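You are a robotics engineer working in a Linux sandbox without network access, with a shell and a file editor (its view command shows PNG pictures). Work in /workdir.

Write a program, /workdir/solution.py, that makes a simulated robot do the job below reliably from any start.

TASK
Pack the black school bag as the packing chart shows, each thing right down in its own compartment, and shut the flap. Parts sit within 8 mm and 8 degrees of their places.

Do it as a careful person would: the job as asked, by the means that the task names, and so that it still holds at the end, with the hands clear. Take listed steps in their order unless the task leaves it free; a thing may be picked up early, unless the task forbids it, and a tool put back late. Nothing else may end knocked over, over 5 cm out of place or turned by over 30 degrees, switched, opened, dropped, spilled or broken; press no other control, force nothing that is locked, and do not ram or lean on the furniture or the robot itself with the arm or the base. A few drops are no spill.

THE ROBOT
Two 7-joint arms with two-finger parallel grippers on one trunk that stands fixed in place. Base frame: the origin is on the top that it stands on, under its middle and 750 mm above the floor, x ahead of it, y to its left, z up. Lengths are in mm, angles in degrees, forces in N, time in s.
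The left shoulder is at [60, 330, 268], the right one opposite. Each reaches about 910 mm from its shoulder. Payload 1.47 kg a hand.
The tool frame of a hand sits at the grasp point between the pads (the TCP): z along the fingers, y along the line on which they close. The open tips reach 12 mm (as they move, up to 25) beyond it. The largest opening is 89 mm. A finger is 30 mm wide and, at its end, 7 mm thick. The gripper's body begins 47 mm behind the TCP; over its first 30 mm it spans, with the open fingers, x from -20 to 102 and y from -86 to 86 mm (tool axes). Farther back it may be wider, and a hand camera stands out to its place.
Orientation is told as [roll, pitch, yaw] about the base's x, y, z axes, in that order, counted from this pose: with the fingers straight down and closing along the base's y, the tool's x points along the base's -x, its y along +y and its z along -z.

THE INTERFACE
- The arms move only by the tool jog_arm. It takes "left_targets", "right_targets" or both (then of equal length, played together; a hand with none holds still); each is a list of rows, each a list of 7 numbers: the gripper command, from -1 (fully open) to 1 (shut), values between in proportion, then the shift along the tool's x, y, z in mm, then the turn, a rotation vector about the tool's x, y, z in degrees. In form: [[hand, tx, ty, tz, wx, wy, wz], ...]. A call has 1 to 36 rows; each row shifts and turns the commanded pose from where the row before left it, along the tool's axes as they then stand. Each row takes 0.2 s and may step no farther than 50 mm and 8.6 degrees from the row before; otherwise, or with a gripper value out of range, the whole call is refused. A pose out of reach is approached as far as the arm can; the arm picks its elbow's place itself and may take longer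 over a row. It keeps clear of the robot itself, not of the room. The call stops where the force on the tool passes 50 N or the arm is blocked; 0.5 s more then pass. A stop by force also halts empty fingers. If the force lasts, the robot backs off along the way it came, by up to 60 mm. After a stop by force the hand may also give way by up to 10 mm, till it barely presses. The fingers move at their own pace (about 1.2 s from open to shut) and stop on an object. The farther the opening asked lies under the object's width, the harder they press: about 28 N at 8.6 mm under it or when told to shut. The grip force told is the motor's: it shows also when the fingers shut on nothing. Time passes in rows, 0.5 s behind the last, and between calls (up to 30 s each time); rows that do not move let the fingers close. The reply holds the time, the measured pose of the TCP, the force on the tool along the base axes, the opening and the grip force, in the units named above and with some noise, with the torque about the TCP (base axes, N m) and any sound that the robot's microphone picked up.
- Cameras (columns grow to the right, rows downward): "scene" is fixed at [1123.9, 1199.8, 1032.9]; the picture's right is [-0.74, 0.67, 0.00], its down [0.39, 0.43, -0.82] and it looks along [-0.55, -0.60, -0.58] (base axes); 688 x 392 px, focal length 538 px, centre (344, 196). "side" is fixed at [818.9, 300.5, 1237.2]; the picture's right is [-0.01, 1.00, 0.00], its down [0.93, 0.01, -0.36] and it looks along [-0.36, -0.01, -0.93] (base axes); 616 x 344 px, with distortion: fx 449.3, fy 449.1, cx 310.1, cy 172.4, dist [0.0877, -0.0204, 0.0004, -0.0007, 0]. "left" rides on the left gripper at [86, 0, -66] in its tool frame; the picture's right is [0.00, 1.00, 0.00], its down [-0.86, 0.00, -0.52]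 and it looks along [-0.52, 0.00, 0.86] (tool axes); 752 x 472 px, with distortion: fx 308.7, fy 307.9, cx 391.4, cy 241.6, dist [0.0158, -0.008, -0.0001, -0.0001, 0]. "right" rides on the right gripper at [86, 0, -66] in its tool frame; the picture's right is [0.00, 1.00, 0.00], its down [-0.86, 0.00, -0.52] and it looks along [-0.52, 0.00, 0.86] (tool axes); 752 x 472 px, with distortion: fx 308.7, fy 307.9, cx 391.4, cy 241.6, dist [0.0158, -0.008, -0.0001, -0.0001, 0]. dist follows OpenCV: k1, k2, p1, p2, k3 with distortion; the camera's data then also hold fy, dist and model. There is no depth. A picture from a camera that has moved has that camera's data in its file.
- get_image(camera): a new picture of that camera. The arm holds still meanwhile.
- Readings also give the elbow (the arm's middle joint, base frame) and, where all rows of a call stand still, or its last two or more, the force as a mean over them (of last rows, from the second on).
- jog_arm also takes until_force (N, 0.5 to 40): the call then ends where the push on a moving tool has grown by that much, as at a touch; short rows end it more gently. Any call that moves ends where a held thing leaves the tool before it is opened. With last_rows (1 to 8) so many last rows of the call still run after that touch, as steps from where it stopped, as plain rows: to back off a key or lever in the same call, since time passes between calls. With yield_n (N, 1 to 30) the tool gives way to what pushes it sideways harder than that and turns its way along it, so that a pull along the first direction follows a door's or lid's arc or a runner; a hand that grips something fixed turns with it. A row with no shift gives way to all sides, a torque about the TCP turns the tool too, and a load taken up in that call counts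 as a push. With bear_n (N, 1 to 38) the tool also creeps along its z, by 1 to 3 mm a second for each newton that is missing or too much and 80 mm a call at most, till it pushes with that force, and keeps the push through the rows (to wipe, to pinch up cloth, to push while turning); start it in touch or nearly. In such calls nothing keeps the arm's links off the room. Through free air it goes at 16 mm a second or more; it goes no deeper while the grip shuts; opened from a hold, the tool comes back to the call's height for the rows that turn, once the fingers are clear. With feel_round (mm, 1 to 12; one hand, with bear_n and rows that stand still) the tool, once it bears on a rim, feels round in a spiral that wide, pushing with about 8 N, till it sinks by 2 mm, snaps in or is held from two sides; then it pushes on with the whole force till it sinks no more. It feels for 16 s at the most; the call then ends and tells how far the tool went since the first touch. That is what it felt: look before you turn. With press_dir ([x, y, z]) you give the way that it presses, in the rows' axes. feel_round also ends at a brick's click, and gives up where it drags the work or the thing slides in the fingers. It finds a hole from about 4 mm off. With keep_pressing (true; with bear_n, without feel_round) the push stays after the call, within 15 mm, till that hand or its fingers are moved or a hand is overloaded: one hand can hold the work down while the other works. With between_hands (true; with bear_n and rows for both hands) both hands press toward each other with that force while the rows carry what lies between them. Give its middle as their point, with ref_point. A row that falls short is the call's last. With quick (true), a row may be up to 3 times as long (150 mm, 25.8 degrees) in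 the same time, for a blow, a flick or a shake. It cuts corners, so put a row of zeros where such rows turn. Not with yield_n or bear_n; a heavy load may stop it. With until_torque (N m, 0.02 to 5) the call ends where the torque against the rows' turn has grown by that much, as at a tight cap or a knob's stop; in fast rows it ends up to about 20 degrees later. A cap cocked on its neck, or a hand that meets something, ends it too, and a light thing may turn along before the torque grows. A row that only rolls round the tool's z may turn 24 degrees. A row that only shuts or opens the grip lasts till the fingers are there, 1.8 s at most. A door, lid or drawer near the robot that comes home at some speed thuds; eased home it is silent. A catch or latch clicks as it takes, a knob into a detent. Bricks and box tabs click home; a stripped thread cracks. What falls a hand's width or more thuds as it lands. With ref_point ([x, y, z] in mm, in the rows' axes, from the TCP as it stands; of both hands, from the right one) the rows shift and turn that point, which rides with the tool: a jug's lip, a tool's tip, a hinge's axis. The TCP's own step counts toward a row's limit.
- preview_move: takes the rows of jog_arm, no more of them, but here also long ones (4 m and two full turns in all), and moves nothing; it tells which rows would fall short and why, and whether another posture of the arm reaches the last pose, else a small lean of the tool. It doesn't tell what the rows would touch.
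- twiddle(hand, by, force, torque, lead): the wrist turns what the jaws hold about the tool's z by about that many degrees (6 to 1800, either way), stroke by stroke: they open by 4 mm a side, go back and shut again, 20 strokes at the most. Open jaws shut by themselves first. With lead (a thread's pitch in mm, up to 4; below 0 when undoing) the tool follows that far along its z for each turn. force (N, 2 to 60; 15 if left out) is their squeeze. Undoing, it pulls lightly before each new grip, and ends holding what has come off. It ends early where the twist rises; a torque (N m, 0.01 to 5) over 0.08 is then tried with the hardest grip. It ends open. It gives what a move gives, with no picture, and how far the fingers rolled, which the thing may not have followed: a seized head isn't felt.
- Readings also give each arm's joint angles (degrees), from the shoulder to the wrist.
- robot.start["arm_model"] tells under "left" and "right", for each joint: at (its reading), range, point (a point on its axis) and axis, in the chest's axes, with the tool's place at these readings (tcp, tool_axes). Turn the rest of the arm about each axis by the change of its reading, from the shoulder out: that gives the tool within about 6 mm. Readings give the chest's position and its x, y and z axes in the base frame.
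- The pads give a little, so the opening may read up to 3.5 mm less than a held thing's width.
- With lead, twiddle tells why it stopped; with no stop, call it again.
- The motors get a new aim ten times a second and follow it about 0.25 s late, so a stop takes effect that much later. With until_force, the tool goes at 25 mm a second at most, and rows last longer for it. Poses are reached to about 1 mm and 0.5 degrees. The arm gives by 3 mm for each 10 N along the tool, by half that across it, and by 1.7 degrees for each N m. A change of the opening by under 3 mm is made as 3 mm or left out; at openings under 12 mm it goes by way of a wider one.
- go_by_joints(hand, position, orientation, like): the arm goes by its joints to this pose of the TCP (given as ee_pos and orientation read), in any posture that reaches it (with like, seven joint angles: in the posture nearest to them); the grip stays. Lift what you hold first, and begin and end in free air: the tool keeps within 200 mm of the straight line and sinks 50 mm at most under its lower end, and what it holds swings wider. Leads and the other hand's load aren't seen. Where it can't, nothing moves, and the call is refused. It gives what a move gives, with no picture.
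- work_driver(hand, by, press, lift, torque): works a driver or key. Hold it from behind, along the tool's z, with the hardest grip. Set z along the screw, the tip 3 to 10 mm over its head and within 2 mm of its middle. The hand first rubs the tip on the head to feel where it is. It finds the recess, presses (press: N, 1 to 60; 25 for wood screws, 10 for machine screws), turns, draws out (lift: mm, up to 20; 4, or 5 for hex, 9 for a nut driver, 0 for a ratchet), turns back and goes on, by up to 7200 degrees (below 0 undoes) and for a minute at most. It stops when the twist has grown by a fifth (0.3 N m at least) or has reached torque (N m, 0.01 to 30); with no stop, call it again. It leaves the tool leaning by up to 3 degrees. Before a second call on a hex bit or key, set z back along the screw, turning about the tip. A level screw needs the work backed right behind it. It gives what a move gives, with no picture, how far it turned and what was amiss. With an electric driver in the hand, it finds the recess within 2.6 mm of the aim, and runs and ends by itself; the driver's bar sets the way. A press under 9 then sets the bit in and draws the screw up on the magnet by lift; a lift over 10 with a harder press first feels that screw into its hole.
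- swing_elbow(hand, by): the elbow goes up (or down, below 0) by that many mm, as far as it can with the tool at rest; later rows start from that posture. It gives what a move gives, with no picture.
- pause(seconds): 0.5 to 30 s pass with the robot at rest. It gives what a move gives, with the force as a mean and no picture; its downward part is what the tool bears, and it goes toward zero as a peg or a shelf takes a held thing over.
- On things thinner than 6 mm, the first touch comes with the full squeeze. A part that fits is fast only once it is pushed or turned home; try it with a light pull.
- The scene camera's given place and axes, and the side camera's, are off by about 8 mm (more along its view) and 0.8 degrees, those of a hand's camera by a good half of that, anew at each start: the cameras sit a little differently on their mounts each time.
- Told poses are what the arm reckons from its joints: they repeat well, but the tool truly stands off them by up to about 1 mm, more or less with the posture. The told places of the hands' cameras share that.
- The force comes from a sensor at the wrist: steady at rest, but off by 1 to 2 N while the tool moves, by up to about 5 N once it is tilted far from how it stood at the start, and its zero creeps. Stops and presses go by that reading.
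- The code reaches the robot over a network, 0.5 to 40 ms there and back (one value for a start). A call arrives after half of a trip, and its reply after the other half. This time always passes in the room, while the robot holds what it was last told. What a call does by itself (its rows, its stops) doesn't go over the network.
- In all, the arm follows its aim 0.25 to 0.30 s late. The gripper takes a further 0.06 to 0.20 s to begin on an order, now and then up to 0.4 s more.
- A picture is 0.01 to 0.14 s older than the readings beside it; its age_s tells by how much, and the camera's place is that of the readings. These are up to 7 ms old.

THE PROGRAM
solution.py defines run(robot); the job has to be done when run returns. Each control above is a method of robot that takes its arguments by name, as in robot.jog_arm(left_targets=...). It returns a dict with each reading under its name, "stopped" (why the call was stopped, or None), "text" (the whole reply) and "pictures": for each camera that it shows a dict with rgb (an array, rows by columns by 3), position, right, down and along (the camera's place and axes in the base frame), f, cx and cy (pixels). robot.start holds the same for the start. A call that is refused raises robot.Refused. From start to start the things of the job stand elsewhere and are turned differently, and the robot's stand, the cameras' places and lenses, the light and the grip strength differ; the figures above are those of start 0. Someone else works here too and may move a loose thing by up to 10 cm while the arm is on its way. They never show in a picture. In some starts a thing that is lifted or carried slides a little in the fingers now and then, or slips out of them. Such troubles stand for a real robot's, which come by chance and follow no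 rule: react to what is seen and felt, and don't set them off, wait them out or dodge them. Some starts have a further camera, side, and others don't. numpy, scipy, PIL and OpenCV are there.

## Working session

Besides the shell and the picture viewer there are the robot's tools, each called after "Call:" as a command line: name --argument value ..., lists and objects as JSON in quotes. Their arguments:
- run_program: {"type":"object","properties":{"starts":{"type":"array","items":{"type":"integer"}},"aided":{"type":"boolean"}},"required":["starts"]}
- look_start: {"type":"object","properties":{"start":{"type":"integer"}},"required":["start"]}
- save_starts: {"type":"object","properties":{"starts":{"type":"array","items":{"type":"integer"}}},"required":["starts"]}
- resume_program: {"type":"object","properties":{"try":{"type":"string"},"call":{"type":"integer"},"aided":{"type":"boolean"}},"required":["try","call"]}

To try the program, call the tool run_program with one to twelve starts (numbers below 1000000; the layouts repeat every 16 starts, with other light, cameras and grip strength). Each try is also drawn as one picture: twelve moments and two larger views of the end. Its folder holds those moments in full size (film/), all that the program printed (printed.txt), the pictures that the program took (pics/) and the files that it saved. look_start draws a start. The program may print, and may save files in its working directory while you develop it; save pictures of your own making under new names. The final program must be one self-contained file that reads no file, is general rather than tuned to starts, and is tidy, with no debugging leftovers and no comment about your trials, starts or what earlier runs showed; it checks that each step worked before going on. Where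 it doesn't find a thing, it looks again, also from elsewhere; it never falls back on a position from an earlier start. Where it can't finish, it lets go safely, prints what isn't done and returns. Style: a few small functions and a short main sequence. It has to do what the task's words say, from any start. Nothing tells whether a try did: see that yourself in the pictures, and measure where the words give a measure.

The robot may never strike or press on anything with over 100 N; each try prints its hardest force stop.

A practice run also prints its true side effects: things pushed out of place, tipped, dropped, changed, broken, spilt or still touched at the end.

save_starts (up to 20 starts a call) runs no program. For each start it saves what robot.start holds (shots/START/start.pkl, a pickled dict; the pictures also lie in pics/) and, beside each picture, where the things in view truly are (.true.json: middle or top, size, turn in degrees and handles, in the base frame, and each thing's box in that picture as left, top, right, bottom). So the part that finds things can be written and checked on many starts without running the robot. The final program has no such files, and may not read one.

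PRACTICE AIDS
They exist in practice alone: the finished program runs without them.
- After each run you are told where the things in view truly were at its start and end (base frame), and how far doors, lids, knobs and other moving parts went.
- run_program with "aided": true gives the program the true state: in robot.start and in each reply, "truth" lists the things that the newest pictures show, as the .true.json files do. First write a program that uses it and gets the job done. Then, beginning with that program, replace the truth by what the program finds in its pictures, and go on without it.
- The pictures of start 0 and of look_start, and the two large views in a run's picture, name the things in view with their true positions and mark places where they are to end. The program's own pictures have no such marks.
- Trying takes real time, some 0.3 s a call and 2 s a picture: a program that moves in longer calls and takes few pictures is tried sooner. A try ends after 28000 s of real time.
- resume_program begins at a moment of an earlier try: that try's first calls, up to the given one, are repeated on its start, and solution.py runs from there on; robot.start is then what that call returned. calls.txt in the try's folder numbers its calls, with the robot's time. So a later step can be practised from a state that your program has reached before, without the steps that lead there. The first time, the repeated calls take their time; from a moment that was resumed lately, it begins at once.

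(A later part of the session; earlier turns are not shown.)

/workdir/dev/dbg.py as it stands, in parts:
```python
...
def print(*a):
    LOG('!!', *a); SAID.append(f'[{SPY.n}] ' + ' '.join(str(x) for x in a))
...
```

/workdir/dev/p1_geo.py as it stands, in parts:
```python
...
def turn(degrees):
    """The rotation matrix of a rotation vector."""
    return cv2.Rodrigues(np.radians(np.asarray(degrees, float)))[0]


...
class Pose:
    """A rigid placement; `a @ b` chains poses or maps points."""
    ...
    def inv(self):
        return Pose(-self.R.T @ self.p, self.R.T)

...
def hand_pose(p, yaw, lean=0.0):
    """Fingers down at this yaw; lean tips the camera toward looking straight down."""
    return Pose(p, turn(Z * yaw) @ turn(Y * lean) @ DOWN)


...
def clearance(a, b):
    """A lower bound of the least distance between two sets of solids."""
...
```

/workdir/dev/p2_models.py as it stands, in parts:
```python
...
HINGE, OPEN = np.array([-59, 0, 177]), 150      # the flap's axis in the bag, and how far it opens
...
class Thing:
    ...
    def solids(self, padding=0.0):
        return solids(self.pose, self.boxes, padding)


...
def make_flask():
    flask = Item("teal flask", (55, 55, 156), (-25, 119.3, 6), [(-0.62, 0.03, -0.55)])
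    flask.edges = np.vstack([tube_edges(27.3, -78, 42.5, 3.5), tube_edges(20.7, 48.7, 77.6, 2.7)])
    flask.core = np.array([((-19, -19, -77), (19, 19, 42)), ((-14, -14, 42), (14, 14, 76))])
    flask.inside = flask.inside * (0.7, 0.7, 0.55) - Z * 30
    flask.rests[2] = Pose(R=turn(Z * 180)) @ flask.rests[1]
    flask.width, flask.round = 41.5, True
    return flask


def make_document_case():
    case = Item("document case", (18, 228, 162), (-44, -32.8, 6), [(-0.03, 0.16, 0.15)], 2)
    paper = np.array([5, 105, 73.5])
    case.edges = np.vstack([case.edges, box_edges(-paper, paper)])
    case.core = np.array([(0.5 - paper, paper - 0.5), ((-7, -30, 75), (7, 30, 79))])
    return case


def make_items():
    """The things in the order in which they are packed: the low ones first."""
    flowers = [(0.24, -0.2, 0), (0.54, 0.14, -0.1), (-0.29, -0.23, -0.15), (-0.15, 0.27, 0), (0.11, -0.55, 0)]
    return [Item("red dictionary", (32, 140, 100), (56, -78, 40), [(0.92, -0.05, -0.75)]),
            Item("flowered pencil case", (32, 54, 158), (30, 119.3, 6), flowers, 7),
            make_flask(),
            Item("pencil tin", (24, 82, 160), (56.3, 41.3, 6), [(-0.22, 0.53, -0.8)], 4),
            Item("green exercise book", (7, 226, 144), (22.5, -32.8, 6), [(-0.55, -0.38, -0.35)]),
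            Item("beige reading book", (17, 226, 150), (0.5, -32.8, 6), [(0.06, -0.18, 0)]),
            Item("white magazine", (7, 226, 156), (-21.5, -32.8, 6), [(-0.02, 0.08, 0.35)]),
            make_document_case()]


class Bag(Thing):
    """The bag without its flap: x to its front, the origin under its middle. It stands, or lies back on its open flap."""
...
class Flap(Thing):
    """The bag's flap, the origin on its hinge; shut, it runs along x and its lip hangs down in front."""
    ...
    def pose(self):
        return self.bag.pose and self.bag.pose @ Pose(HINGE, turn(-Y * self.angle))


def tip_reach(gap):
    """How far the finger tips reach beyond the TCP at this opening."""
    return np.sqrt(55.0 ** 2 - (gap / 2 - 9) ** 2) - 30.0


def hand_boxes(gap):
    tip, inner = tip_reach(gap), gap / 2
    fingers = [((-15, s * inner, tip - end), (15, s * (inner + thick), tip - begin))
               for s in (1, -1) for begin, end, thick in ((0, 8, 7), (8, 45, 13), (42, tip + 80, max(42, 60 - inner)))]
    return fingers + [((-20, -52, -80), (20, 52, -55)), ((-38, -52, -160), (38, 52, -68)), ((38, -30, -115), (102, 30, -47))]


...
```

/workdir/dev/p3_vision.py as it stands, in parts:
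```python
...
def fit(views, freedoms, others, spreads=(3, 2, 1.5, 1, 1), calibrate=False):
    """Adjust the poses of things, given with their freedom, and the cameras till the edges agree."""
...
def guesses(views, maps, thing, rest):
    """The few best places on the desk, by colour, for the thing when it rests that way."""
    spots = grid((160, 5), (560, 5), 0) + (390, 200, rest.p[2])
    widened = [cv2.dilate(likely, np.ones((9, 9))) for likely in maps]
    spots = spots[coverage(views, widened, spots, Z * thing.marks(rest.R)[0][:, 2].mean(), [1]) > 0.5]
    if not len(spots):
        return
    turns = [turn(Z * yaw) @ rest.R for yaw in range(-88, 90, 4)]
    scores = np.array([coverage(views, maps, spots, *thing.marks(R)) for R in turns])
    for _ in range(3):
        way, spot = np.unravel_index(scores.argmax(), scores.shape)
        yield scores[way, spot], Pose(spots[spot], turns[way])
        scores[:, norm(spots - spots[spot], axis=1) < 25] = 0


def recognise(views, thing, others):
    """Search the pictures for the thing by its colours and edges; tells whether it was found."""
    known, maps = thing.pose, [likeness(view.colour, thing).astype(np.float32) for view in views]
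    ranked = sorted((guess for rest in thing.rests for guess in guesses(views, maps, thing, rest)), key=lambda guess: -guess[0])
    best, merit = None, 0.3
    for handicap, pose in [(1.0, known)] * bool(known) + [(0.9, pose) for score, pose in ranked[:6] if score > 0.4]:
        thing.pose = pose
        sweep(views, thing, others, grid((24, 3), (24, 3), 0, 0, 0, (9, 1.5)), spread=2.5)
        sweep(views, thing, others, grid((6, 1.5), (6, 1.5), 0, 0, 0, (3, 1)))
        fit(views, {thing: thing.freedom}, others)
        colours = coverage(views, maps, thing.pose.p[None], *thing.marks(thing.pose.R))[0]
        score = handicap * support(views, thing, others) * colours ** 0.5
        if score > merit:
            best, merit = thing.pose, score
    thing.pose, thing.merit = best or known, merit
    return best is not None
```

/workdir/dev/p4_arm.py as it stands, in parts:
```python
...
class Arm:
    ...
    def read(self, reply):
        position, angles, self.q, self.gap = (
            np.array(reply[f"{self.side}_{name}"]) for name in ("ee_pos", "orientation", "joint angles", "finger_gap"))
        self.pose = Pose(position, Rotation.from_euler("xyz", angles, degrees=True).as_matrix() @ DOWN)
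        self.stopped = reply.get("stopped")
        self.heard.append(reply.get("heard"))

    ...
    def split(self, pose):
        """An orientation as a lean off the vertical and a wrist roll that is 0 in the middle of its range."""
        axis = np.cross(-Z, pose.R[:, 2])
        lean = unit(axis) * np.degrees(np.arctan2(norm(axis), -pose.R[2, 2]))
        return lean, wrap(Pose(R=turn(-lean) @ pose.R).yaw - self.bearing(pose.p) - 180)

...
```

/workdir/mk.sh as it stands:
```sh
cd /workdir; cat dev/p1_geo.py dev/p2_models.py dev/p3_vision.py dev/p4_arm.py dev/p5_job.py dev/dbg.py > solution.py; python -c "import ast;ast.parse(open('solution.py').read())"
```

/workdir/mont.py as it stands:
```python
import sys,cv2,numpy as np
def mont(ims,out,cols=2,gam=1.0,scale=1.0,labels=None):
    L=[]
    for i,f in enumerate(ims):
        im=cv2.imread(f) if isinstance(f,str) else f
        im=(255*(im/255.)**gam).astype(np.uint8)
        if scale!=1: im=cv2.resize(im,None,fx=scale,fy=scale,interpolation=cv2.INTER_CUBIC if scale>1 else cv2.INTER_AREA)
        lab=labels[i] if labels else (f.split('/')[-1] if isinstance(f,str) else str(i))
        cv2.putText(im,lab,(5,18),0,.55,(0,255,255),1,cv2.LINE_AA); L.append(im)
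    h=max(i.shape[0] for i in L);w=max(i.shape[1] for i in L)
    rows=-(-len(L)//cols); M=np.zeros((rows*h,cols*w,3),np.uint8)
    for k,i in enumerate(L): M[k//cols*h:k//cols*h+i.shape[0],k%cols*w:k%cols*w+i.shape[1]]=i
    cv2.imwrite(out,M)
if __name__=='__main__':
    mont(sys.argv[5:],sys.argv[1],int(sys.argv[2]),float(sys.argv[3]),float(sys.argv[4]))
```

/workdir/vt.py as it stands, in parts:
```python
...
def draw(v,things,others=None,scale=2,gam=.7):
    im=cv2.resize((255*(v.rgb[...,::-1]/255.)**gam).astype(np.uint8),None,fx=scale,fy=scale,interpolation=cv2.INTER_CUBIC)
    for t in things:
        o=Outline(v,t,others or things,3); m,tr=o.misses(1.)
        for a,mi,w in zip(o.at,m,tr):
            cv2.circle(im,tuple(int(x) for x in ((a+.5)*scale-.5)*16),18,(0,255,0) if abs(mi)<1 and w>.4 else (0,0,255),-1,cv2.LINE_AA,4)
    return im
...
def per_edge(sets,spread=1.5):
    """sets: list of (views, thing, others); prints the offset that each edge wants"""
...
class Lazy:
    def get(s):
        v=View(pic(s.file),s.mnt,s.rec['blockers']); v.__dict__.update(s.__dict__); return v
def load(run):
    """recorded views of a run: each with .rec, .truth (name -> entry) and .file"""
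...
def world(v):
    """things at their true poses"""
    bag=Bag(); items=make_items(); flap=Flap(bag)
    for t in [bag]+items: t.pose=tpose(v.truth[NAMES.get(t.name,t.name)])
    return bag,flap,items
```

```bash
cd /workdir && python - <<'EOF'
import re
p='dev/p2_models.py'; s=open(p).read()
s=s.replace('[(-0.62, 0.03, -0.55)])','[(-0.88, 0.07, -0.45), (-0.62, 0.03, -0.5), (-0.38, 0, -0.5)])')
s=s.replace('''    flask.inside = flask.inside * (0.7, 0.7, 0.55) - Z * 30
''','''    flask.inside = np.array([turn(Z * angle) @ (24.5, 0, z) for angle in range(0, 360, 30) for z in (-60, -35, -10, 15, 42)])
''')
s=s.replace('[(-0.22, 0.53, -0.8)], 4)','[(-0.22, 0.52, -0.75), (-0.13, 0.4, -0.45)], 4)')
s=s.replace('[(-0.03, 0.16, 0.15)], 2)','[(-0.03, 0.14, 0.15)], 2)')
s=s.replace('[(0.92, -0.05, -0.75)]','[(0.92, -0.03, -0.7)]').replace('[(-0.55, -0.38, -0.35)]','[(-0.55, -0.38, -0.3)]').replace('[(0.06, -0.18, 0)]','[(0.06, -0.18, 0.1)]')
open(p,'w').write(s)
p='dev/p3_vision.py'; s=open(p).read()
s=s.replace('np.ones((9, 9))','np.ones((31, 31))').replace('if score > 0.4]','if score > 0.25]')
open(p,'w').write(s)
EOF
cat > ev7.py <<'EOF'
# recognise from scratch in every pair of look_round pictures
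exec(open('/workdir/vt.py').read())
for run in sys.argv[1:]:
    V=[v for v in load(run) if 'look_round' in v.rec['stack']]
    for a,b in zip(V[::2],V[1::2]):
        vs=[a.get(),b.get()]; bag,flap,items=world(b); true={t:t.pose for t in items}; out=[]; t0=time.time()
        for t in items:
            t.pose=true[t] if norm((bag.pose.inv()@true[t].p)[1])<160 else None
        for t in [t for t in items if not t.pose]:
            near=norm(true[t].p[:2]-(vs[0].pose.p[:2]+vs[1].pose.p[:2])/2)<300
            ok=recognise(vs,t,[bag,flap]+items)
            if ok or near: out.append(f"{t.name.split()[-2][:3]}{t.name.split()[-1][:3]} {t.merit:.2f}"+(f" e{norm(t.pose.p-true[t].p):.0f}" if ok else ' MISS'))
        print(run,a.rec['call'],*out,f'{time.time()-t0:.0f}s',sep=' | ')
EOF
OMP_NUM_THREADS=1 python ev7.py 012_start1
```

```text
012_start1 | 21 | reddic 0.81 e1 | pencas 0.56 e2 | teafla 0.47 e3 | 6s
012_start1 | 27 | pentin 0.65 e3 | exeboo 0.68 e1 | reaboo 0.78 e1 | whimag 0.79 e2 | doccas 0.65 e3 | 11s
012_start1 | 33 | reddic 0.81 e1 | pencas 0.55 e2 | teafla 0.30 MISS | 5s
012_start1 | 62 | pencas 0.51 e1 | teafla 0.30 MISS | 4s
012_start1 | 84 | pencas 0.54 e1 | teafla 0.30 MISS | 5s
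012_start1 | 114 | teafla 0.51 e3 | 4s
012_start1 | 143 | 4s
012_start1 | 149 | pentin 0.59 e3 | exeboo 0.78 e1 | reaboo 0.77 e1 | whimag 0.80 e2 | doccas 0.66 e3 | 10s
012_start1 | 178 | exeboo 0.74 e1 | reaboo 0.74 e2 | whimag 0.77 e3 | doccas 0.30 e26 | 8s
012_start1 | 207 | reaboo 0.72 e1 | whimag 0.76 e2 | doccas 0.66 e3 | 7s
012_start1 | 236 | whimag 0.80 e2 | doccas 0.63 e2 | 5s
012_start1 | 274 | doccas 0.65 e2 | 2s
```

```bash
cd /workdir && sh mk.sh
```

```text
(no output)
```

Call:
run_program --starts '[0,3,8,9]' --aided true

```text
start 0: the program ran to its end; ended at 529 s after 328 calls; force stops 0; side effects: none; picture: runs/014_start0/film.png
truly, at the start (base frame, mm): school bag middle [340.0, 228.0, 87.0], turned 89.0 degrees; frosted document case middle [277.0, -102.0, 89.0], turned 91.0 degrees; white magazine middle [325.0, -101.0, 86.0], turned 91.0 degrees; beige reading book middle [373.0, -100.0, 83.0], turned 91.0 degrees; green exercise book middle [421.0, -99.0, 80.0], turned 91.0 degrees; red dictionary middle [336.0, 499.0, 54.0], turned 91.0 degrees; small pencil tin middle [469.0, -98.0, 88.0], turned 91.0 degrees; small teal flask middle [270.0, 571.0, 82.0], turned 91.0 degrees; flowered pencil case middle [416.0, 509.0, 20.0], turned -179.0 degrees; school bag flap middle [202.0, 229.0, 240.0], turned to 150.0 degrees (shut 0.0, open 150.0); school things tray middle [351.0, 514.0, 6.0], turned 91.0 degrees; book rack middle [373.0, -100.0, 28.0], turned 91.0 degrees
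truly, at the end (base frame, mm): school bag middle [340.0, 228.0, 87.0], turned 89.0 degrees; frosted document case middle [295.0, 195.0, 87.0], turned 89.0 degrees; white magazine middle [317.0, 195.0, 84.0], turned 89.0 degrees; beige reading book middle [340.0, 195.0, 81.0], turned 89.0 degrees; green exercise book middle [360.0, 194.0, 78.0], turned 89.0 degrees; red dictionary middle [396.0, 150.0, 90.0], turned 89.0 degrees; small pencil tin middle [397.0, 270.0, 86.0], turned 90.0 degrees; small teal flask middle [316.0, 347.0, 84.0], turned 133.0 degrees; flowered pencil case middle [416.0, 509.0, 20.0], turned -179.0 degrees; school bag flap middle [202.0, 229.0, 240.0], turned to 150.0 degrees (shut 0.0, open 150.0); book rack middle [373.0, -100.0, 28.0], turned 91.0 degrees; school things tray middle [351.0, 514.0, 6.0], turned 91.0 degrees
truly, parts that move: school bag flap turns from 0 (shut) to 150 (open) degrees: 150 at the start, 150 to 150 on the way, 150 at the end
[70] pack: the right arm finds no free way | [75] pack: the right arm finds no free way | [80] pack: the right arm finds no free way | [304] pack: the flowered pencil case is not where it was seen | [316] pack: the flowered pencil case is not where it was seen | [328] pack: the flowered pencil case is not where it was seen | [328] Not done: the flap is open, and not packed are: flowered pencil case cpu 88

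start 3: the program ran to its end; ended at 539 s after 327 calls; force stops 0; side effects: none; picture: runs/014_start3/film.png
truly, at the start (base frame, mm): school bag middle [349.0, 210.0, 87.0], turned 85.0 degrees; frosted document case middle [284.0, -143.0, 89.0], turned 99.0 degrees; white magazine middle [331.0, -136.0, 86.0], turned 99.0 degrees; beige reading book middle [379.0, -128.0, 83.0], turned 99.0 degrees; green exercise book middle [426.0, -121.0, 80.0], turned 99.0 degrees; red dictionary middle [338.0, 507.0, 54.0], turned 97.0 degrees; small pencil tin middle [473.0, -113.0, 88.0], turned 99.0 degrees; small teal flask middle [265.0, 572.0, 82.0], turned 97.0 degrees; flowered pencil case middle [417.0, 525.0, 20.0], turned -173.0 degrees; school bag flap middle [211.0, 222.0, 240.0], turned to 150.0 degrees (shut 0.0, open 150.0); book rack middle [379.0, -128.0, 28.0], turned 99.0 degrees; school things tray middle [351.0, 524.0, 6.0], turned 97.0 degrees
truly, at the end (base frame, mm): school bag middle [347.0, 212.0, 87.0], turned 84.0 degrees; frosted document case middle [300.0, 185.0, 87.0], turned 84.0 degrees; white magazine middle [322.0, 182.0, 84.0], turned 83.0 degrees; beige reading book middle [345.0, 181.0, 81.0], turned 83.0 degrees; green exercise book middle [366.0, 178.0, 78.0], turned 84.0 degrees; red dictionary middle [393.0, 128.0, 90.0], turned 83.0 degrees; small pencil tin middle [407.0, 249.0, 86.0], turned 84.0 degrees; small teal flask middle [335.0, 336.0, 84.0], turned -178.0 degrees; flowered pencil case middle [390.0, 330.0, 85.0], turned 83.0 degrees; school bag flap middle [210.0, 227.0, 240.0], turned to 150.0 degrees (shut 0.0, open 150.0); book rack middle [379.0, -128.0, 28.0], turned 99.0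 degrees; school things tray middle [351.0, 524.0, 6.0], turned 97.0 degrees
truly, parts that move: school bag flap turns from 0 (shut) to 150 (open) degrees: 150 at the start, 150 to 150 on the way, 150 at the end
[268] pack: the right arm finds no free way | [273] pack: the right arm finds no free way | [278] pack: the right arm finds no free way | [315] shut_flap: the flap is not shut | [327] Done. cpu 94

start 8: the program ran to its end; ended at 505 s after 317 calls; force stops 0; side effects: none; picture: runs/014_start8/film.png
truly, at the start (base frame, mm): school bag middle [341.0, 187.0, 87.0], turned 91.0 degrees; frosted document case middle [253.0, -129.0, 89.0], turned 81.0 degrees; white magazine middle [300.0, -137.0, 86.0], turned 81.0 degrees; beige reading book middle [347.0, -144.0, 83.0], turned 81.0 degrees; green exercise book middle [395.0, -152.0, 80.0], turned 81.0 degrees; red dictionary middle [357.0, 500.0, 54.0], turned 88.0 degrees; small pencil tin middle [442.0, -160.0, 88.0], turned 81.0 degrees; small teal flask middle [294.0, 575.0, 82.0], turned 88.0 degrees; flowered pencil case middle [437.0, 506.0, 20.0], turned 178.0 degrees; school bag flap middle [203.0, 185.0, 240.0], turned to 150.0 degrees (shut 0.0, open 150.0); book rack middle [347.0, -144.0, 28.0], turned 81.0 degrees; school things tray middle [372.0, 514.0, 6.0], turned 88.0 degrees
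truly, at the end (base frame, mm): school bag middle [341.0, 187.0, 87.0], turned 91.0 degrees; frosted document case middle [297.0, 152.0, 87.0], turned 91.0 degrees; white magazine middle [320.0, 152.0, 84.0], turned 91.0 degrees; beige reading book middle [342.0, 153.0, 81.0], turned 91.0 degrees; green exercise book middle [365.0, 153.0, 78.0], turned 90.0 degrees; red dictionary middle [398.0, 108.0, 90.0], turned 89.0 degrees; small pencil tin middle [397.0, 232.0, 86.0], turned 91.0 degrees; small teal flask middle [313.0, 304.0, 84.0], turned 135.0 degrees; flowered pencil case middle [372.0, 308.0, 85.0], turned 90.0 degrees; school bag flap middle [203.0, 186.0, 240.0], turned to 150.0 degrees (shut 0.0, open 150.0); book rack middle [347.0, -144.0, 28.0], turned 81.0 degrees; school things tray middle [372.0, 514.0, 6.0], turned 88.0 degrees
truly, parts that move: school bag flap turns from 0 (shut) to 150 (open) degrees: 150 at the start, 150 to 150 on the way, 150 at the end
[35] pack: the left arm finds no free way | [40] pack: the left arm finds no free way | [45] pack: the left arm finds no free way | [56] ['the left upper arm leant on something, up to 26 N'] | [57] ['the left upper arm leant on something, up to 26 N'] | [58] ['the left upper arm leant on something, up to 25 N'] | [206] blocked beige reading book | [317] Done. cpu 73

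start 9: the program ran to its end; ended at 513 s after 306 calls; force stops 0; side effects: none; picture: runs/014_start9/film.png
truly, at the start (base frame, mm): school bag middle [332.0, 223.0, 87.0], turned 84.0 degrees; frosted document case middle [284.0, -132.0, 89.0], turned 99.0 degrees; white magazine middle [332.0, -125.0, 86.0], turned 99.0 degrees; beige reading book middle [379.0, -118.0, 83.0], turned 99.0 degrees; green exercise book middle [427.0, -111.0, 80.0], turned 99.0 degrees; red dictionary middle [350.0, 507.0, 54.0], turned 88.0 degrees; small pencil tin middle [474.0, -103.0, 88.0], turned 99.0 degrees; small teal flask middle [287.0, 582.0, 82.0], turned 88.0 degrees; flowered pencil case middle [430.0, 513.0, 20.0], turned 178.0 degrees; school things tray middle [365.0, 521.0, 6.0], turned 88.0 degrees; book rack middle [379.0, -118.0, 28.0], turned 99.0 degrees; school bag flap middle [194.0, 237.0, 240.0], turned to 150.0 degrees (shut 0.0, open 150.0)
truly, at the end (base frame, mm): school bag middle [330.0, 225.0, 87.0], turned 84.0 degrees; frosted document case middle [283.0, 199.0, 87.0], turned 84.0 degrees; white magazine middle [306.0, 196.0, 84.0], turned 83.0 degrees; beige reading book middle [327.0, 192.0, 81.0], turned 84.0 degrees; green exercise book middle [351.0, 192.0, 78.0], turned 84.0 degrees; red dictionary middle [378.0, 143.0, 90.0], turned 83.0 degrees; small pencil tin middle [391.0, 262.0, 86.0], turned 84.0 degrees; small teal flask middle [319.0, 348.0, 84.0], turned 164.0 degrees; flowered pencil case middle [374.0, 341.0, 85.0], turned 83.0 degrees; school bag flap middle [193.0, 241.0, 240.0], turned to 150.0 degrees (shut 0.0, open 150.0); book rack middle [379.0, -118.0, 28.0], turned 99.0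 degrees; school things tray middle [365.0, 521.0, 6.0], turned 88.0 degrees
truly, parts that move: school bag flap turns from 0 (shut) to 150 (open) degrees: 150 at the start, 150 to 150 on the way, 150 at the end
[294] shut_flap: the flap is not shut | [306] Done. cpu 78
```

```bash
cd /workdir; for s in 3 8 9; do echo == $s; grep -E '^(flap|!!)' runs/014_start$s/log.txt | cut -c1-200; done; tail -32 runs/014_start9/log.txt | cut -c1-230
```

```text
== 3
!! pack: the right arm finds no free way
!! pack: the right arm finds no free way
!! pack: the right arm finds no free way
flap open True 0.61 150.0
flap open True 0.25 150.0
!! shut_flap: the flap is not shut
flap open True 0.25 150.0
flap open False 0.09 150.0
!! Done.
== 8
!! pack: the left arm finds no free way
!! pack: the left arm finds no free way
!! pack: the left arm finds no free way
flap open False 0.07 150.0
flap open False 0.1 150.0
!! Done.
== 9
flap open True 0.43 150.0
flap open True 0.31 150.0
!! shut_flap: the flap is not shut
flap open True 0.26 150.0
flap open False 0.04 150.0
!! Done.
  [282] 478.3 jog_ R [286.3, 197.6, 250.9] [0.2, -0.3, -95.9] F[-0.3, -0.6, -0.9] gap 24.4 q[48, 21, 24, 87, -9, 74, -12] 
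  [283] 479.5 jog_ R [286.3, 197.3, 329.9] [0.2, -0.4, -95.9] F[-0.6, -0.5, -0.5] gap 24.4 q[49, 22, 24, 73, -9, 87, -12] 
  [284] 481.3 jog_ R [286.7, 197.1, 330.2] [0.2, -0.4, -95.9] F[-0.4, -0.5, -0.6] gap 88.8 q[49, 22, 24, 73, -9, 87, -12] 
follow track_bag school bag 0.64 [331.5 226.8  -0. ] [-0.  -0.  -5.7] ['285:0.82', '286:0.05'] err [-0.6  3.8 -0. ] yaw 84.0 tilt 0
follow seated document case 0.93 [285.  197.7  85.1] [ 0.1  0.5 -5.3] ['285:0.88', '286:0.92'] err [-0.   1.7 -1.9] yaw 84.0 tilt 0
seated document case True [ 0.6 -0.8 -1.9  0.1  0.5  0.4] err [-0.   1.7 -1.9] yaw 84.0 tilt 0
flap open True 0.43 150.0
  [288] 482.5 jog_ R [286.7, 197.1, 330.2] [0.2, -0.4, -95.9] F[-0.4, -0.6, -0.5] gap 88.8 q[49, 22, 24, 73, -9, 87, -12] 
  [289] 486.8 go_b R [175.2, 41.5, 342.4] [0.1, -33.1, 84.1] F[-1.5, -0.5, -0.9] gap 88.8 q[42, -45, 20, 145, 35, 51, 141] 
  [290] 488.1 jog_ R [174.8, 41.4, 222.2] [0.0, -33.0, 84.3] F[-1.4, -0.4, -0.9] gap 88.8 q[49, -37, 24, 160, 46, 29, 132] 
     T frosted document case -> [284.0, 198.0, 87.0] 84.0 0 
     T white magazine -> [306.0, 195.0, 84.0] 84.0 0 
     T red dictionary -> [379.0, 143.0, 90.0] 84.0 0 
  [291] 490.7 jog_ R [178.8, 80.0, 220.9] [0.1, -33.0, 84.7] F[-1.6, -0.2, -1.1] gap 88.8 q[47, -28, 28, 153, 46, 25, 133] ['stopped in row 7 (right hand): the force on the tool changed by as much as was asked; the ']
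  [292] 492.2 jog_ R [173.9, 31.6, 220.9] [0.1, -33.0, 84.7] F[-1.6, -0.5, -1.1] gap 88.8 q[49, -40, 24, 161, 47, 30, 131] 
  [293] 493.6 jog_ R [174.0, 31.3, 350.3] [0.1, -32.9, 84.6] F[-1.4, -0.2, -1.1] gap 88.8 q[42, -47, 19, 144, 34, 54, 140] 
flap open True 0.31 150.0
!! shut_flap: the flap is not shut
flap open True 0.26 150.0
  [296] 494.5 jog_ R [173.7, 31.4, 350.2] [0.1, -32.9, 84.7] F[-1.4, -0.3, -1.1] gap 88.8 q[42, -47, 19, 144, 35, 54, 140] 
  [297] 495.6 go_b R [175.9, 41.6, 342.3] [0.1, -32.9, 84.1] F[-1.5, -0.5, -1.1] gap 88.8 q[42, -45, 21, 144, 35, 52, 141] 
  [298] 497.0 jog_ R [175.5, 41.8, 221.7] [0.1, -32.9, 84.2] F[-1.6, -0.2, -1.2] gap 88.8 q[48, -37, 25, 160, 47, 29, 132] 
     T school bag flap -> [193.0, 241.0, 240.0] None None 150.0
  [299] 499.6 jog_ R [178.8, 81.1, 221.2] [0.1, -32.9, 84.4] F[-1.7, -0.2, -1.0] gap 88.8 q[46, -28, 28, 153, 46, 25, 133] ['stopped in row 7 (right hand): the force on the tool changed by as much as was asked; the ']
  [300] 501.2 jog_ R [174.0, 32.8, 220.6] [0.1, -32.9, 84.4] F[-1.6, -0.4, -1.1] gap 88.8 q[48, -39, 24, 161, 48, 30, 131] 
  [301] 502.5 jog_ R [174.3, 32.4, 349.7] [0.1, -32.9, 84.4] F[-1.4, -0.3, -1.1] gap 88.8 q[42, -47, 20, 144, 35, 54, 141] 
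flap open False 0.04 150.0
  [303] 504.6 jog_ R [174.3, 33.1, 349.6] [0.1, -32.9, 84.4] F[-1.6, -0.4, -1.3] gap 0.0 q[42, -47, 20, 144, 35, 54, 140] 
  [304] 506.7 go_b R [389.2, 151.0, 313.2] [0.0, 0.1, 84.3] F[-1.0, -0.3, -0.5] gap 0.0 q[55, 22, 1, 74, 0, 84, 152] 
  [305] 512.1 jog_ R [389.5, 150.4, 197.3] [0.0, 0.1, 84.3] F[-0.6, -0.4, -0.6] gap 0.0 q[55, 23, 1, 92, 0, 65, 152] 
  [306] 513.5 jog_ R [388.9, 150.4, 331.2] [0.0, 0.0, 84.3] F[-0.2, -0.4, -0.2] gap 0.0 q[55, 22, 1, 71, 0, 87, 152] 
!! Done.
```

```bash
cd /workdir && ls runs/014_start9/pics | tail -12; ls runs/014_start9/film; cat > fl.py <<'EOF'
exec(open('/workdir/vt.py').read())
ims=[]
for run in sys.argv[1:]:
    V=[v for v in load(run) if 'flap_is_open' in v.rec['stack']]
    for a in (V[0],V[-1]):
        v=a.get(); bag,flap,items=world(a); bag.pose=Pose(*a.rec['poses']['school bag'])
        ims.append(draw(v,[flap],[bag,flap]+items,scale=1))
mont(ims,'/tmp/m.png',2)
EOF
python fl.py 014_start8 014_start9
```

```text
323_left.json
323_left.png
324_right.json
324_right.png
325_left.json
325_left.png
333_left.json
333_left.png
334_left.json
334_left.png
341_left.json
341_left.png
00_0s.png
01_32s.png
02_56s.png
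03_89s.png
04_114s.png
05_154s.png
06_188s.png
07_235s.png
08_295s.png
09_372s.png
10_436s.png
11_513s.png
```

View /tmp/m.png

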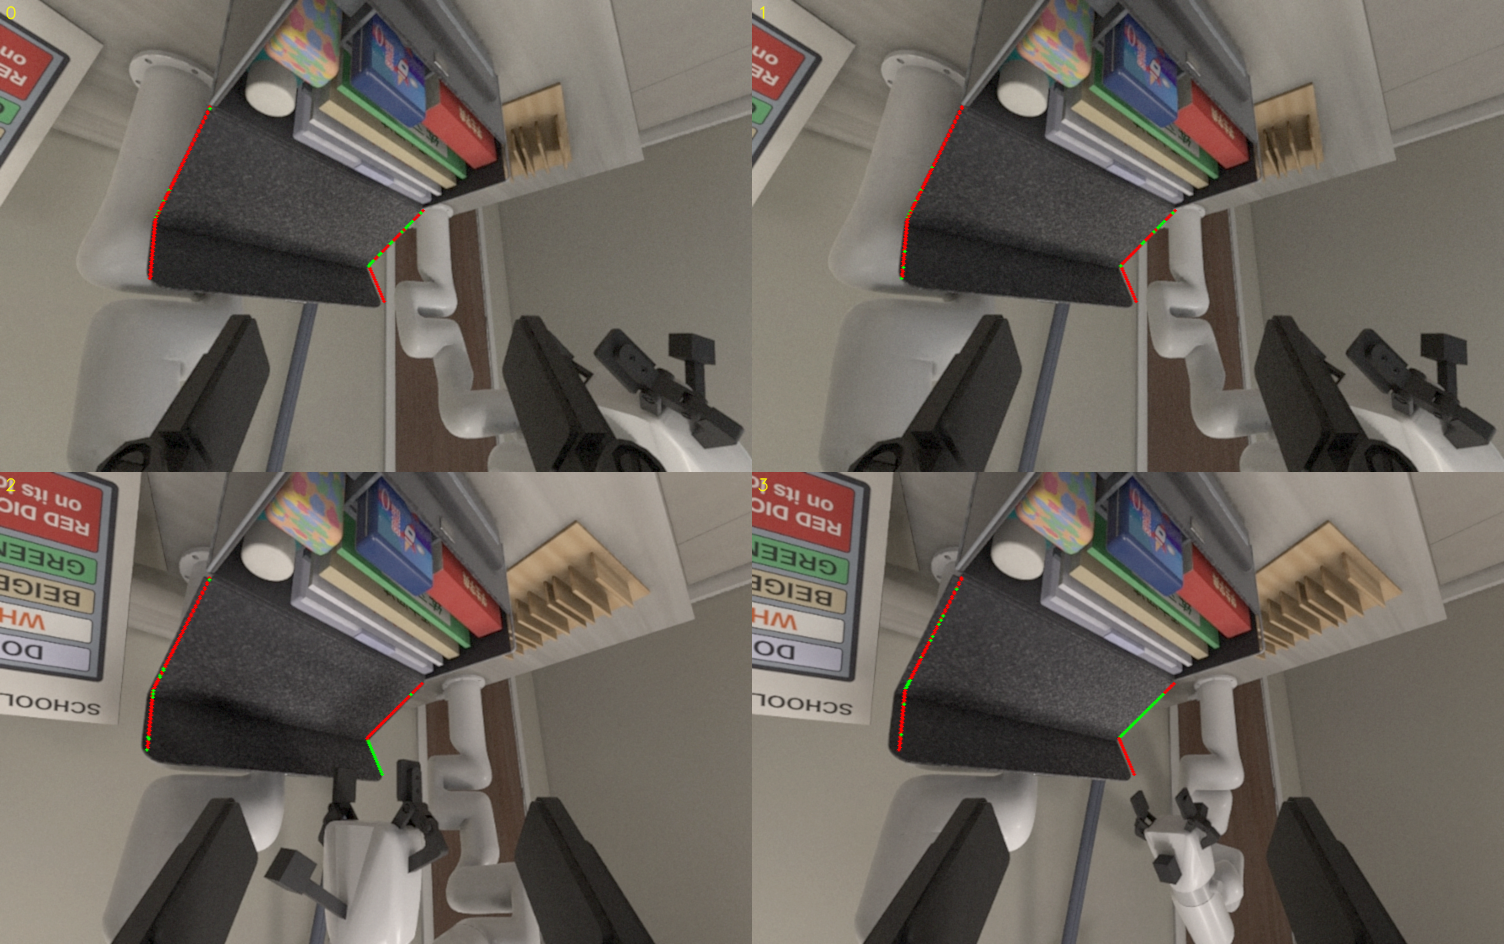

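```bash
cd /workdir && cat > cg.py <<'EOF'
exec(open('/workdir/vt.py').read())
bag=Bag(); bag.pose=Pose(); flap=Flap(bag)
def hand(a,L,k,r,y): return Pose(HINGE+turn(-Y*a)@(r,y,0), turn(Y*k*(a-90))@hand_pose((0,0,0),90,-L).R)
def cl(h,a):
    flap.angle=a; return clearance(solids(h,hand_boxes(89)),flap.solids())
def free(h,a):
    lo=hi=a
    if cl(h,a)<0: return 'X'
    while lo>-1 and cl(h,lo)>0: lo-=2
    while hi<175 and cl(h,hi)>0: hi+=2
    return f'{lo}-{hi}'
for L,k,r,y in product((33,45),(0,.3,.5),(90,110),(-152,-146)):
    h=hand(150,L,k,r,y)
    print(L,k,r,y,'entry %.1f'%cl(h,150),'bag %.0f'%min(clearance(solids(hand(a,L,k,r,y),hand_boxes(89)),bag.solids()) for a in range(150,24,-25)),[free(hand(a,L,k,r,y),a) for a in range(150,24,-25)],'out5',[free(hand(a,L,k,r,y-5),a) for a in (150,100,50,25)])
EOF
python cg.py | tr -d "'"
```

```text
33 0 90 -152 entry -4.3 bag 25 [X, 97-133, 76-116, 59-101, X, X] out5 [X, 76-118, X, X]
33 0 90 -146 entry -5.6 bag 25 [X, X, 78-108, X, X, X] out5 [X, 76-116, X, X]
33 0 110 -152 entry 2.2 bag 33 [144-162, 105-137, 84-116, X, X, X] out5 [140-162, 78-116, X, X]
33 0 110 -146 entry -3.8 bag 33 [X, X, 98-116, X, X, X] out5 [144-162, 88-116, X, X]
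33 0.3 90 -152 entry -11.6 bag 9 [X, 103-129, 76-116, 67-101, X, X] out5 [X, 74-118, X, X]
33 0.3 90 -146 entry -10.2 bag 9 [X, X, 76-104, X, X, X] out5 [X, 76-116, X, X]
33 0.3 110 -152 entry -6.9 bag 17 [X, 109-137, 78-116, X, X, X] out5 [X, 78-116, X, X]
33 0.3 110 -146 entry -10.1 bag 17 [X, X, 96-116, X, X, X] out5 [X, 84-116, X, X]
33 0.5 90 -152 entry -0.0 bag 2 [X, 109-127, 74-116, 71-103, X, X] out5 [X, 74-116, X, X]
33 0.5 90 -146 entry -0.0 bag -0 [X, X, 76-102, X, X, X] out5 [X, 74-114, X, X]
33 0.5 110 -152 entry -0.0 bag 9 [X, 113-137, 78-116, X, X, X] out5 [X, 78-116, X, X]
33 0.5 110 -146 entry -0.0 bag 8 [X, X, 92-116, X, X, X] out5 [X, 80-116, X, X]
45 0 90 -152 entry -0.2 bag 24 [X, 97-135, 76-118, 59-101, X, X] out5 [140-152, 74-120, 46-76, X]
45 0 90 -146 entry -4.1 bag 24 [X, 97-133, 76-118, 59-101, X, X] out5 [X, 76-118, X, X]
45 0 110 -152 entry 4.2 bag 32 [146-162, 105-137, 78-116, X, X, X] out5 [142-162, 78-116, X, X]
45 0 110 -146 entry 4.2 bag 32 [146-162, 105-137, 80-116, X, X, X] out5 [146-162, 78-116, X, X]
45 0.3 90 -152 entry -11.4 bag 8 [X, 105-131, 74-118, 59-103, X, X] out5 [X, 74-118, X, X]
45 0.3 90 -146 entry -11.6 bag 8 [X, 105-129, 76-116, 63-101, X, X] out5 [X, 74-118, X, X]
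45 0.3 110 -152 entry -8.4 bag 16 [X, 111-137, 78-116, X, X, X] out5 [X, 78-116, X, X]
45 0.3 110 -146 entry -10.9 bag 16 [X, 111-137, 78-116, X, X, X] out5 [X, 78-116, X, X]
45 0.5 90 -152 entry -0.0 bag -0 [X, 111-129, 74-116, 61-103, X, X] out5 [X, 74-118, X, X]
45 0.5 90 -146 entry -0.0 bag 1 [X, 111-127, 74-116, 67-103, X, X] out5 [X, 74-116, X, X]
45 0.5 110 -152 entry -0.0 bag 8 [X, 115-137, 78-116, X, X, X] out5 [X, 78-116, X, X]
45 0.5 110 -146 entry -0.0 bag 8 [X, 115-137, 78-116, X, X, X] out5 [X, 78-116, X, X]
```

```bash
cd /workdir && cat > cg.py <<'EOF'
exec(open('/workdir/vt.py').read())
bag=Bag(); bag.pose=Pose(); flap=Flap(bag)
def hand(a,L,r,d,dz): return hand_pose(HINGE+turn(-Y*a)@(r,-155+d,0)+Z*dz,90,-L)@Pose((15,0,-tip_reach(89)))
def cl(h,a):
    flap.angle=a; return clearance(solids(h,hand_boxes(89)),flap.solids())
def free(h,a):
    lo=hi=a
    if cl(h,a)<=0: return 'X'
    while lo>-1 and cl(h,lo)>0: lo-=2
    while hi<175 and cl(h,hi)>0: hi+=2
    return f'{lo}-{hi}'
for L,r,d,dz in product((27,33,45),(75,85),(7,11,15),(-3,)):
    h=hand(150,L,r,d,dz)
    print(L,r,d,dz,h.p,'entry %.1f'%cl(h,150),'bag %.0f'%min(clearance(solids(hand(a,L,r,d,dz),hand_boxes(89)),bag.solids()) for a in range(150,24,-25)),[free(hand(a,L,r,d,dz),a) for a in range(150,24,-25)])
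EOF
python cg.py | tr -d "'"
```

```text
27 75 7 -3 [-123.95 -166.82  215.39] entry 5.8 bag 27 [124-156, 89-141, 70-124, 53-107, 36-86, 21-45]
27 75 11 -3 [-123.95 -162.82  215.39] entry 2.4 bag 25 [126-154, 89-137, 72-122, 55-105, 40-84, 23-43]
27 75 15 -3 [-123.95 -158.82  215.39] entry -1.1 bag 24 [X, 89-135, 72-120, 57-105, 42-84, X]
27 85 7 -3 [-132.61 -166.82  220.39] entry 5.8 bag 31 [130-156, 95-139, 72-122, 55-103, 38-80, 21-41]
27 85 11 -3 [-132.61 -162.82  220.39] entry 2.4 bag 29 [132-154, 95-137, 74-120, 57-103, 40-80, X]
27 85 15 -3 [-132.61 -158.82  220.39] entry -1.1 bag 27 [X, 95-135, 74-118, 59-101, 46-78, X]
33 75 7 -3 [-123.95 -167.12  213.4 ] entry 8.4 bag 25 [126-158, 89-141, 68-126, 51-107, 34-86, 19-45]
33 75 11 -3 [-123.95 -163.12  213.4 ] entry 5.2 bag 23 [128-156, 89-139, 70-124, 53-107, 38-84, 21-41]
33 75 15 -3 [-123.95 -159.12  213.4 ] entry 2.0 bag 21 [132-152, 89-137, 72-122, 55-105, 40-84, X]
33 85 7 -3 [-132.61 -167.12  218.4 ] entry 8.4 bag 29 [130-158, 95-141, 72-124, 53-105, 36-80, 19-41]
33 85 11 -3 [-132.61 -163.12  218.4 ] entry 5.2 bag 26 [132-154, 95-139, 72-122, 55-103, 38-80, 21-37]
33 85 15 -3 [-132.61 -159.12  218.4 ] entry 2.0 bag 24 [136-152, 95-137, 74-120, 57-103, 40-78, X]
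45 75 7 -3 [-123.95 -167.1   209.38] entry 9.1 bag 20 [128-160, 89-143, 68-126, 49-109, 34-84, 17-41]
45 75 11 -3 [-123.95 -163.1   209.38] entry 6.5 bag 17 [132-158, 89-141, 68-126, 51-107, 34-84, 19-35]
45 75 15 -3 [-123.95 -159.1   209.38] entry 3.9 bag 14 [138-156, 89-141, 70-124, 53-107, 36-84, 21-29]
45 85 7 -3 [-132.61 -167.1   214.38] entry 9.1 bag 23 [132-158, 95-141, 72-124, 53-105, 34-80, 17-37]
45 85 11 -3 [-132.61 -163.1   214.38] entry 6.5 bag 20 [136-158, 95-141, 72-124, 53-105, 36-78, 19-33]
45 85 15 -3 [-132.61 -159.1   214.38] entry 3.9 bag 17 [142-156, 95-139, 72-122, 55-103, 38-78, 21-27]
```

```bash
cd /workdir && for s in 0 3 8 9; do echo == $s; grep -E '^(calib)' runs/014_start$s/log.txt | cut -c1-200; grep -E '^follow track_bag' runs/014_start$s/log.txt | sed -E "s/.*bag ([0-9.]+) .*err \[([^]]*)\].*/\1 [\2]/" | awk 'NR%3==0' | tr '\n' ';' | tr -s ' '; echo; done
```

```text
== 0
calibrated 0.9 [339.3 227.6  -0. ] [ 0.   0.  -0.9] err [-0.7 -0.4 -0. ] yaw 89.0 tilt 0 [ 0.7  6.4 -9.8  0.1 -0.3 -0. ] [-2.5  2.6  2.4  0.6 -0.6 -0. ]
0.96 [ 0.1 -1.3 -0. ];0.93 [-1.4 -1. -0. ];0.89 [-0.7 0.5 -0. ];0.86 [-0.4 0.4 -0. ];0.74 [-0.4 0.8 -0. ];0.75 [-1.1 1.1 -0. ];0.55 [-1.1 1.2 -0. ];
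== 3
calibrated 0.91 [348.3 209.3   0. ] [ 0.   0.  -5.4] err [-0.7 -0.7  0. ] yaw 85.0 tilt 0 [-4.4  1.5 -6.7  0.4 -0.3  0. ] [-1.  -0.9  6.7 -0.1  0.4  0.3]
0.93 [-0.6 -2.5 0. ];0.91 [-0.5 0.4 0. ];0.84 [-0.5 0.7 -0. ];0.81 [ 0.2 1.3 -0. ];0.82 [ 0.4 1.5 -0. ];0.78 [0.3 1.6 0. ];0.82 [0.1 1.6 0. ];0.68 [-0.8 1.9 0. ];
== 8
calibrated 0.91 [342.  186.9  -0. ] [0.  0.  0.2] err [ 1.  -0.1 -0. ] yaw 91.0 tilt 0 [ 2.8 -0.2 -2.5  0.7 -0.3  0.2] [ 0.9  3.3  5.4  0.2 -0.2  0.4]
0.93 [ 0.5 1.5 -0. ];0.92 [ 0.2 -1.1 -0. ];0.87 [ 0.9 -0.6 -0. ];0.83 [ 1.3 -1. -0. ];0.83 [ 3.1 -0.7 -0. ];0.66 [ 1.8 -1. -0. ];0.63 [ 2.2 -0.9 -0. ];0.56 [ 0.5 -1.5 -0. ];
== 9
calibrated 0.92 [332.2 224.3   0. ] [ 0.  -0.  -5.3] err [0.2 1.3 0. ] yaw 84.0 tilt 0 [ 2.2 -1.5  9.2  0.4 -0.2  0.1] [-3.6  5.6 -2.2  0.1 -0.  -0.9]
0.93 [-0. 2.3 -0. ];0.96 [ 0.9 2.4 -0. ];0.94 [ 0.9 2.1 -0. ];0.87 [ 1.6 2.9 -0. ];0.89 [ 1. 3.6 -0. ];0.78 [ 0.8 3.7 -0. ];0.66 [ 0.5 3.7 -0. ];0.64 [-0.6 3.8 -0. ];
```

```bash
cd /workdir && cat > fl2.py <<'EOF'
exec(open('/workdir/vt.py').read())
for sel in ('calibrate','watch'):
  sets=[]
  for run in sys.argv[1:]:
    A=load(run); k=max(i for i,v in enumerate(A) if 'calibrate' in v.rec['stack'])
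    bag=Bag(); flap=Flap(bag); bag.pose=Pose(*A[k+1].rec['poses']['school bag'])
    if sel=='calibrate': V=[v.get() for v in A if 'calibrate' in v.rec['stack']]
    else: V=[v.get() for v in A if 'regard' in v.rec['stack']][:10]
    if sel=='calibrate': fit(V,{bag:bag.unmoved},[bag,flap])
    sets.append((V,flap,[bag,flap]))
  print(sel); per_edge(sets,2.5)
EOF
OMP_NUM_THREADS=1 python fl2.py 014_start0 014_start3 014_start8 014_start9; python -c "
import numpy as np;print(np.cos(np.radians(150)),np.sin(np.radians(150)))"
```

```text
calibrate
[  0.  155.   -1.5] [ 0  0 -1  0  1  0] n 108 inl 0.82 d [0.12 0.   0.2 ] sd [0.99 0.3  0.64]
[   0.  -155.    -1.5] [ 0  0 -1  0 -1  0] n 183 inl 0.62 d [-0.24 -0.95 -0.85] sd [0.9  0.18 0.58]
[ 143.5 -155.     0. ] [-1  0  0  0 -1  0] n 14 inl 0.14 d [-0.05  0.04  0.03] sd [0.94 1.03 1.18]
[143.5 155.    0. ] [-1  0  0  0  1  0] n 18 inl 0.77 d [-0.04 -0.11 -0.04] sd [0.66 0.47 1.13]
watch
[   0.  -155.     1.5] [ 0  0  1  0 -1  0] n 554 inl 0.72 d [-0.93 -1.07 -0.35] sd [0.63 0.23 1.26]
[  0.  155.   -1.5] [ 0  0 -1  0  1  0] n 675 inl 0.51 d [ 0.56 -1.4  -0.25] sd [0.96 0.08 0.59]
[   0.  -155.    -1.5] [ 0  0 -1  0 -1  0] n 761 inl 0.54 d [-1.21 -1.49 -1.12] sd [0.61 0.06 0.43]
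[ 147. -155.    0.] [ 1  0  0  0 -1  0] n 304 inl 0.62 d [-0.8  -0.96  0.19] sd [0.78 0.23 1.27]
[ 143.5 -155.     0. ] [-1  0  0  0 -1  0] n 332 inl 0.61 d [-1.19 -1.55  0.67] sd [0.59 0.11 1.01]
[143.5 155.    0. ] [-1  0  0  0  1  0] n 278 inl 0.77 d [-1.36  1.34  1.1 ] sd [0.64 0.18 1.09]
[  0.  155.    1.5] [0 0 1 0 1 0] n 176 inl 0.27 d [0.49 1.28 0.69] sd [1.23 0.24 1.15]
[147. 155.   0.] [1 0 0 0 1 0] n 25 inl 0.08 d [-0.27  0.77  0.2 ] sd [1.19 0.51 1.23]
-0.8660254037844387 0.49999999999999994
```

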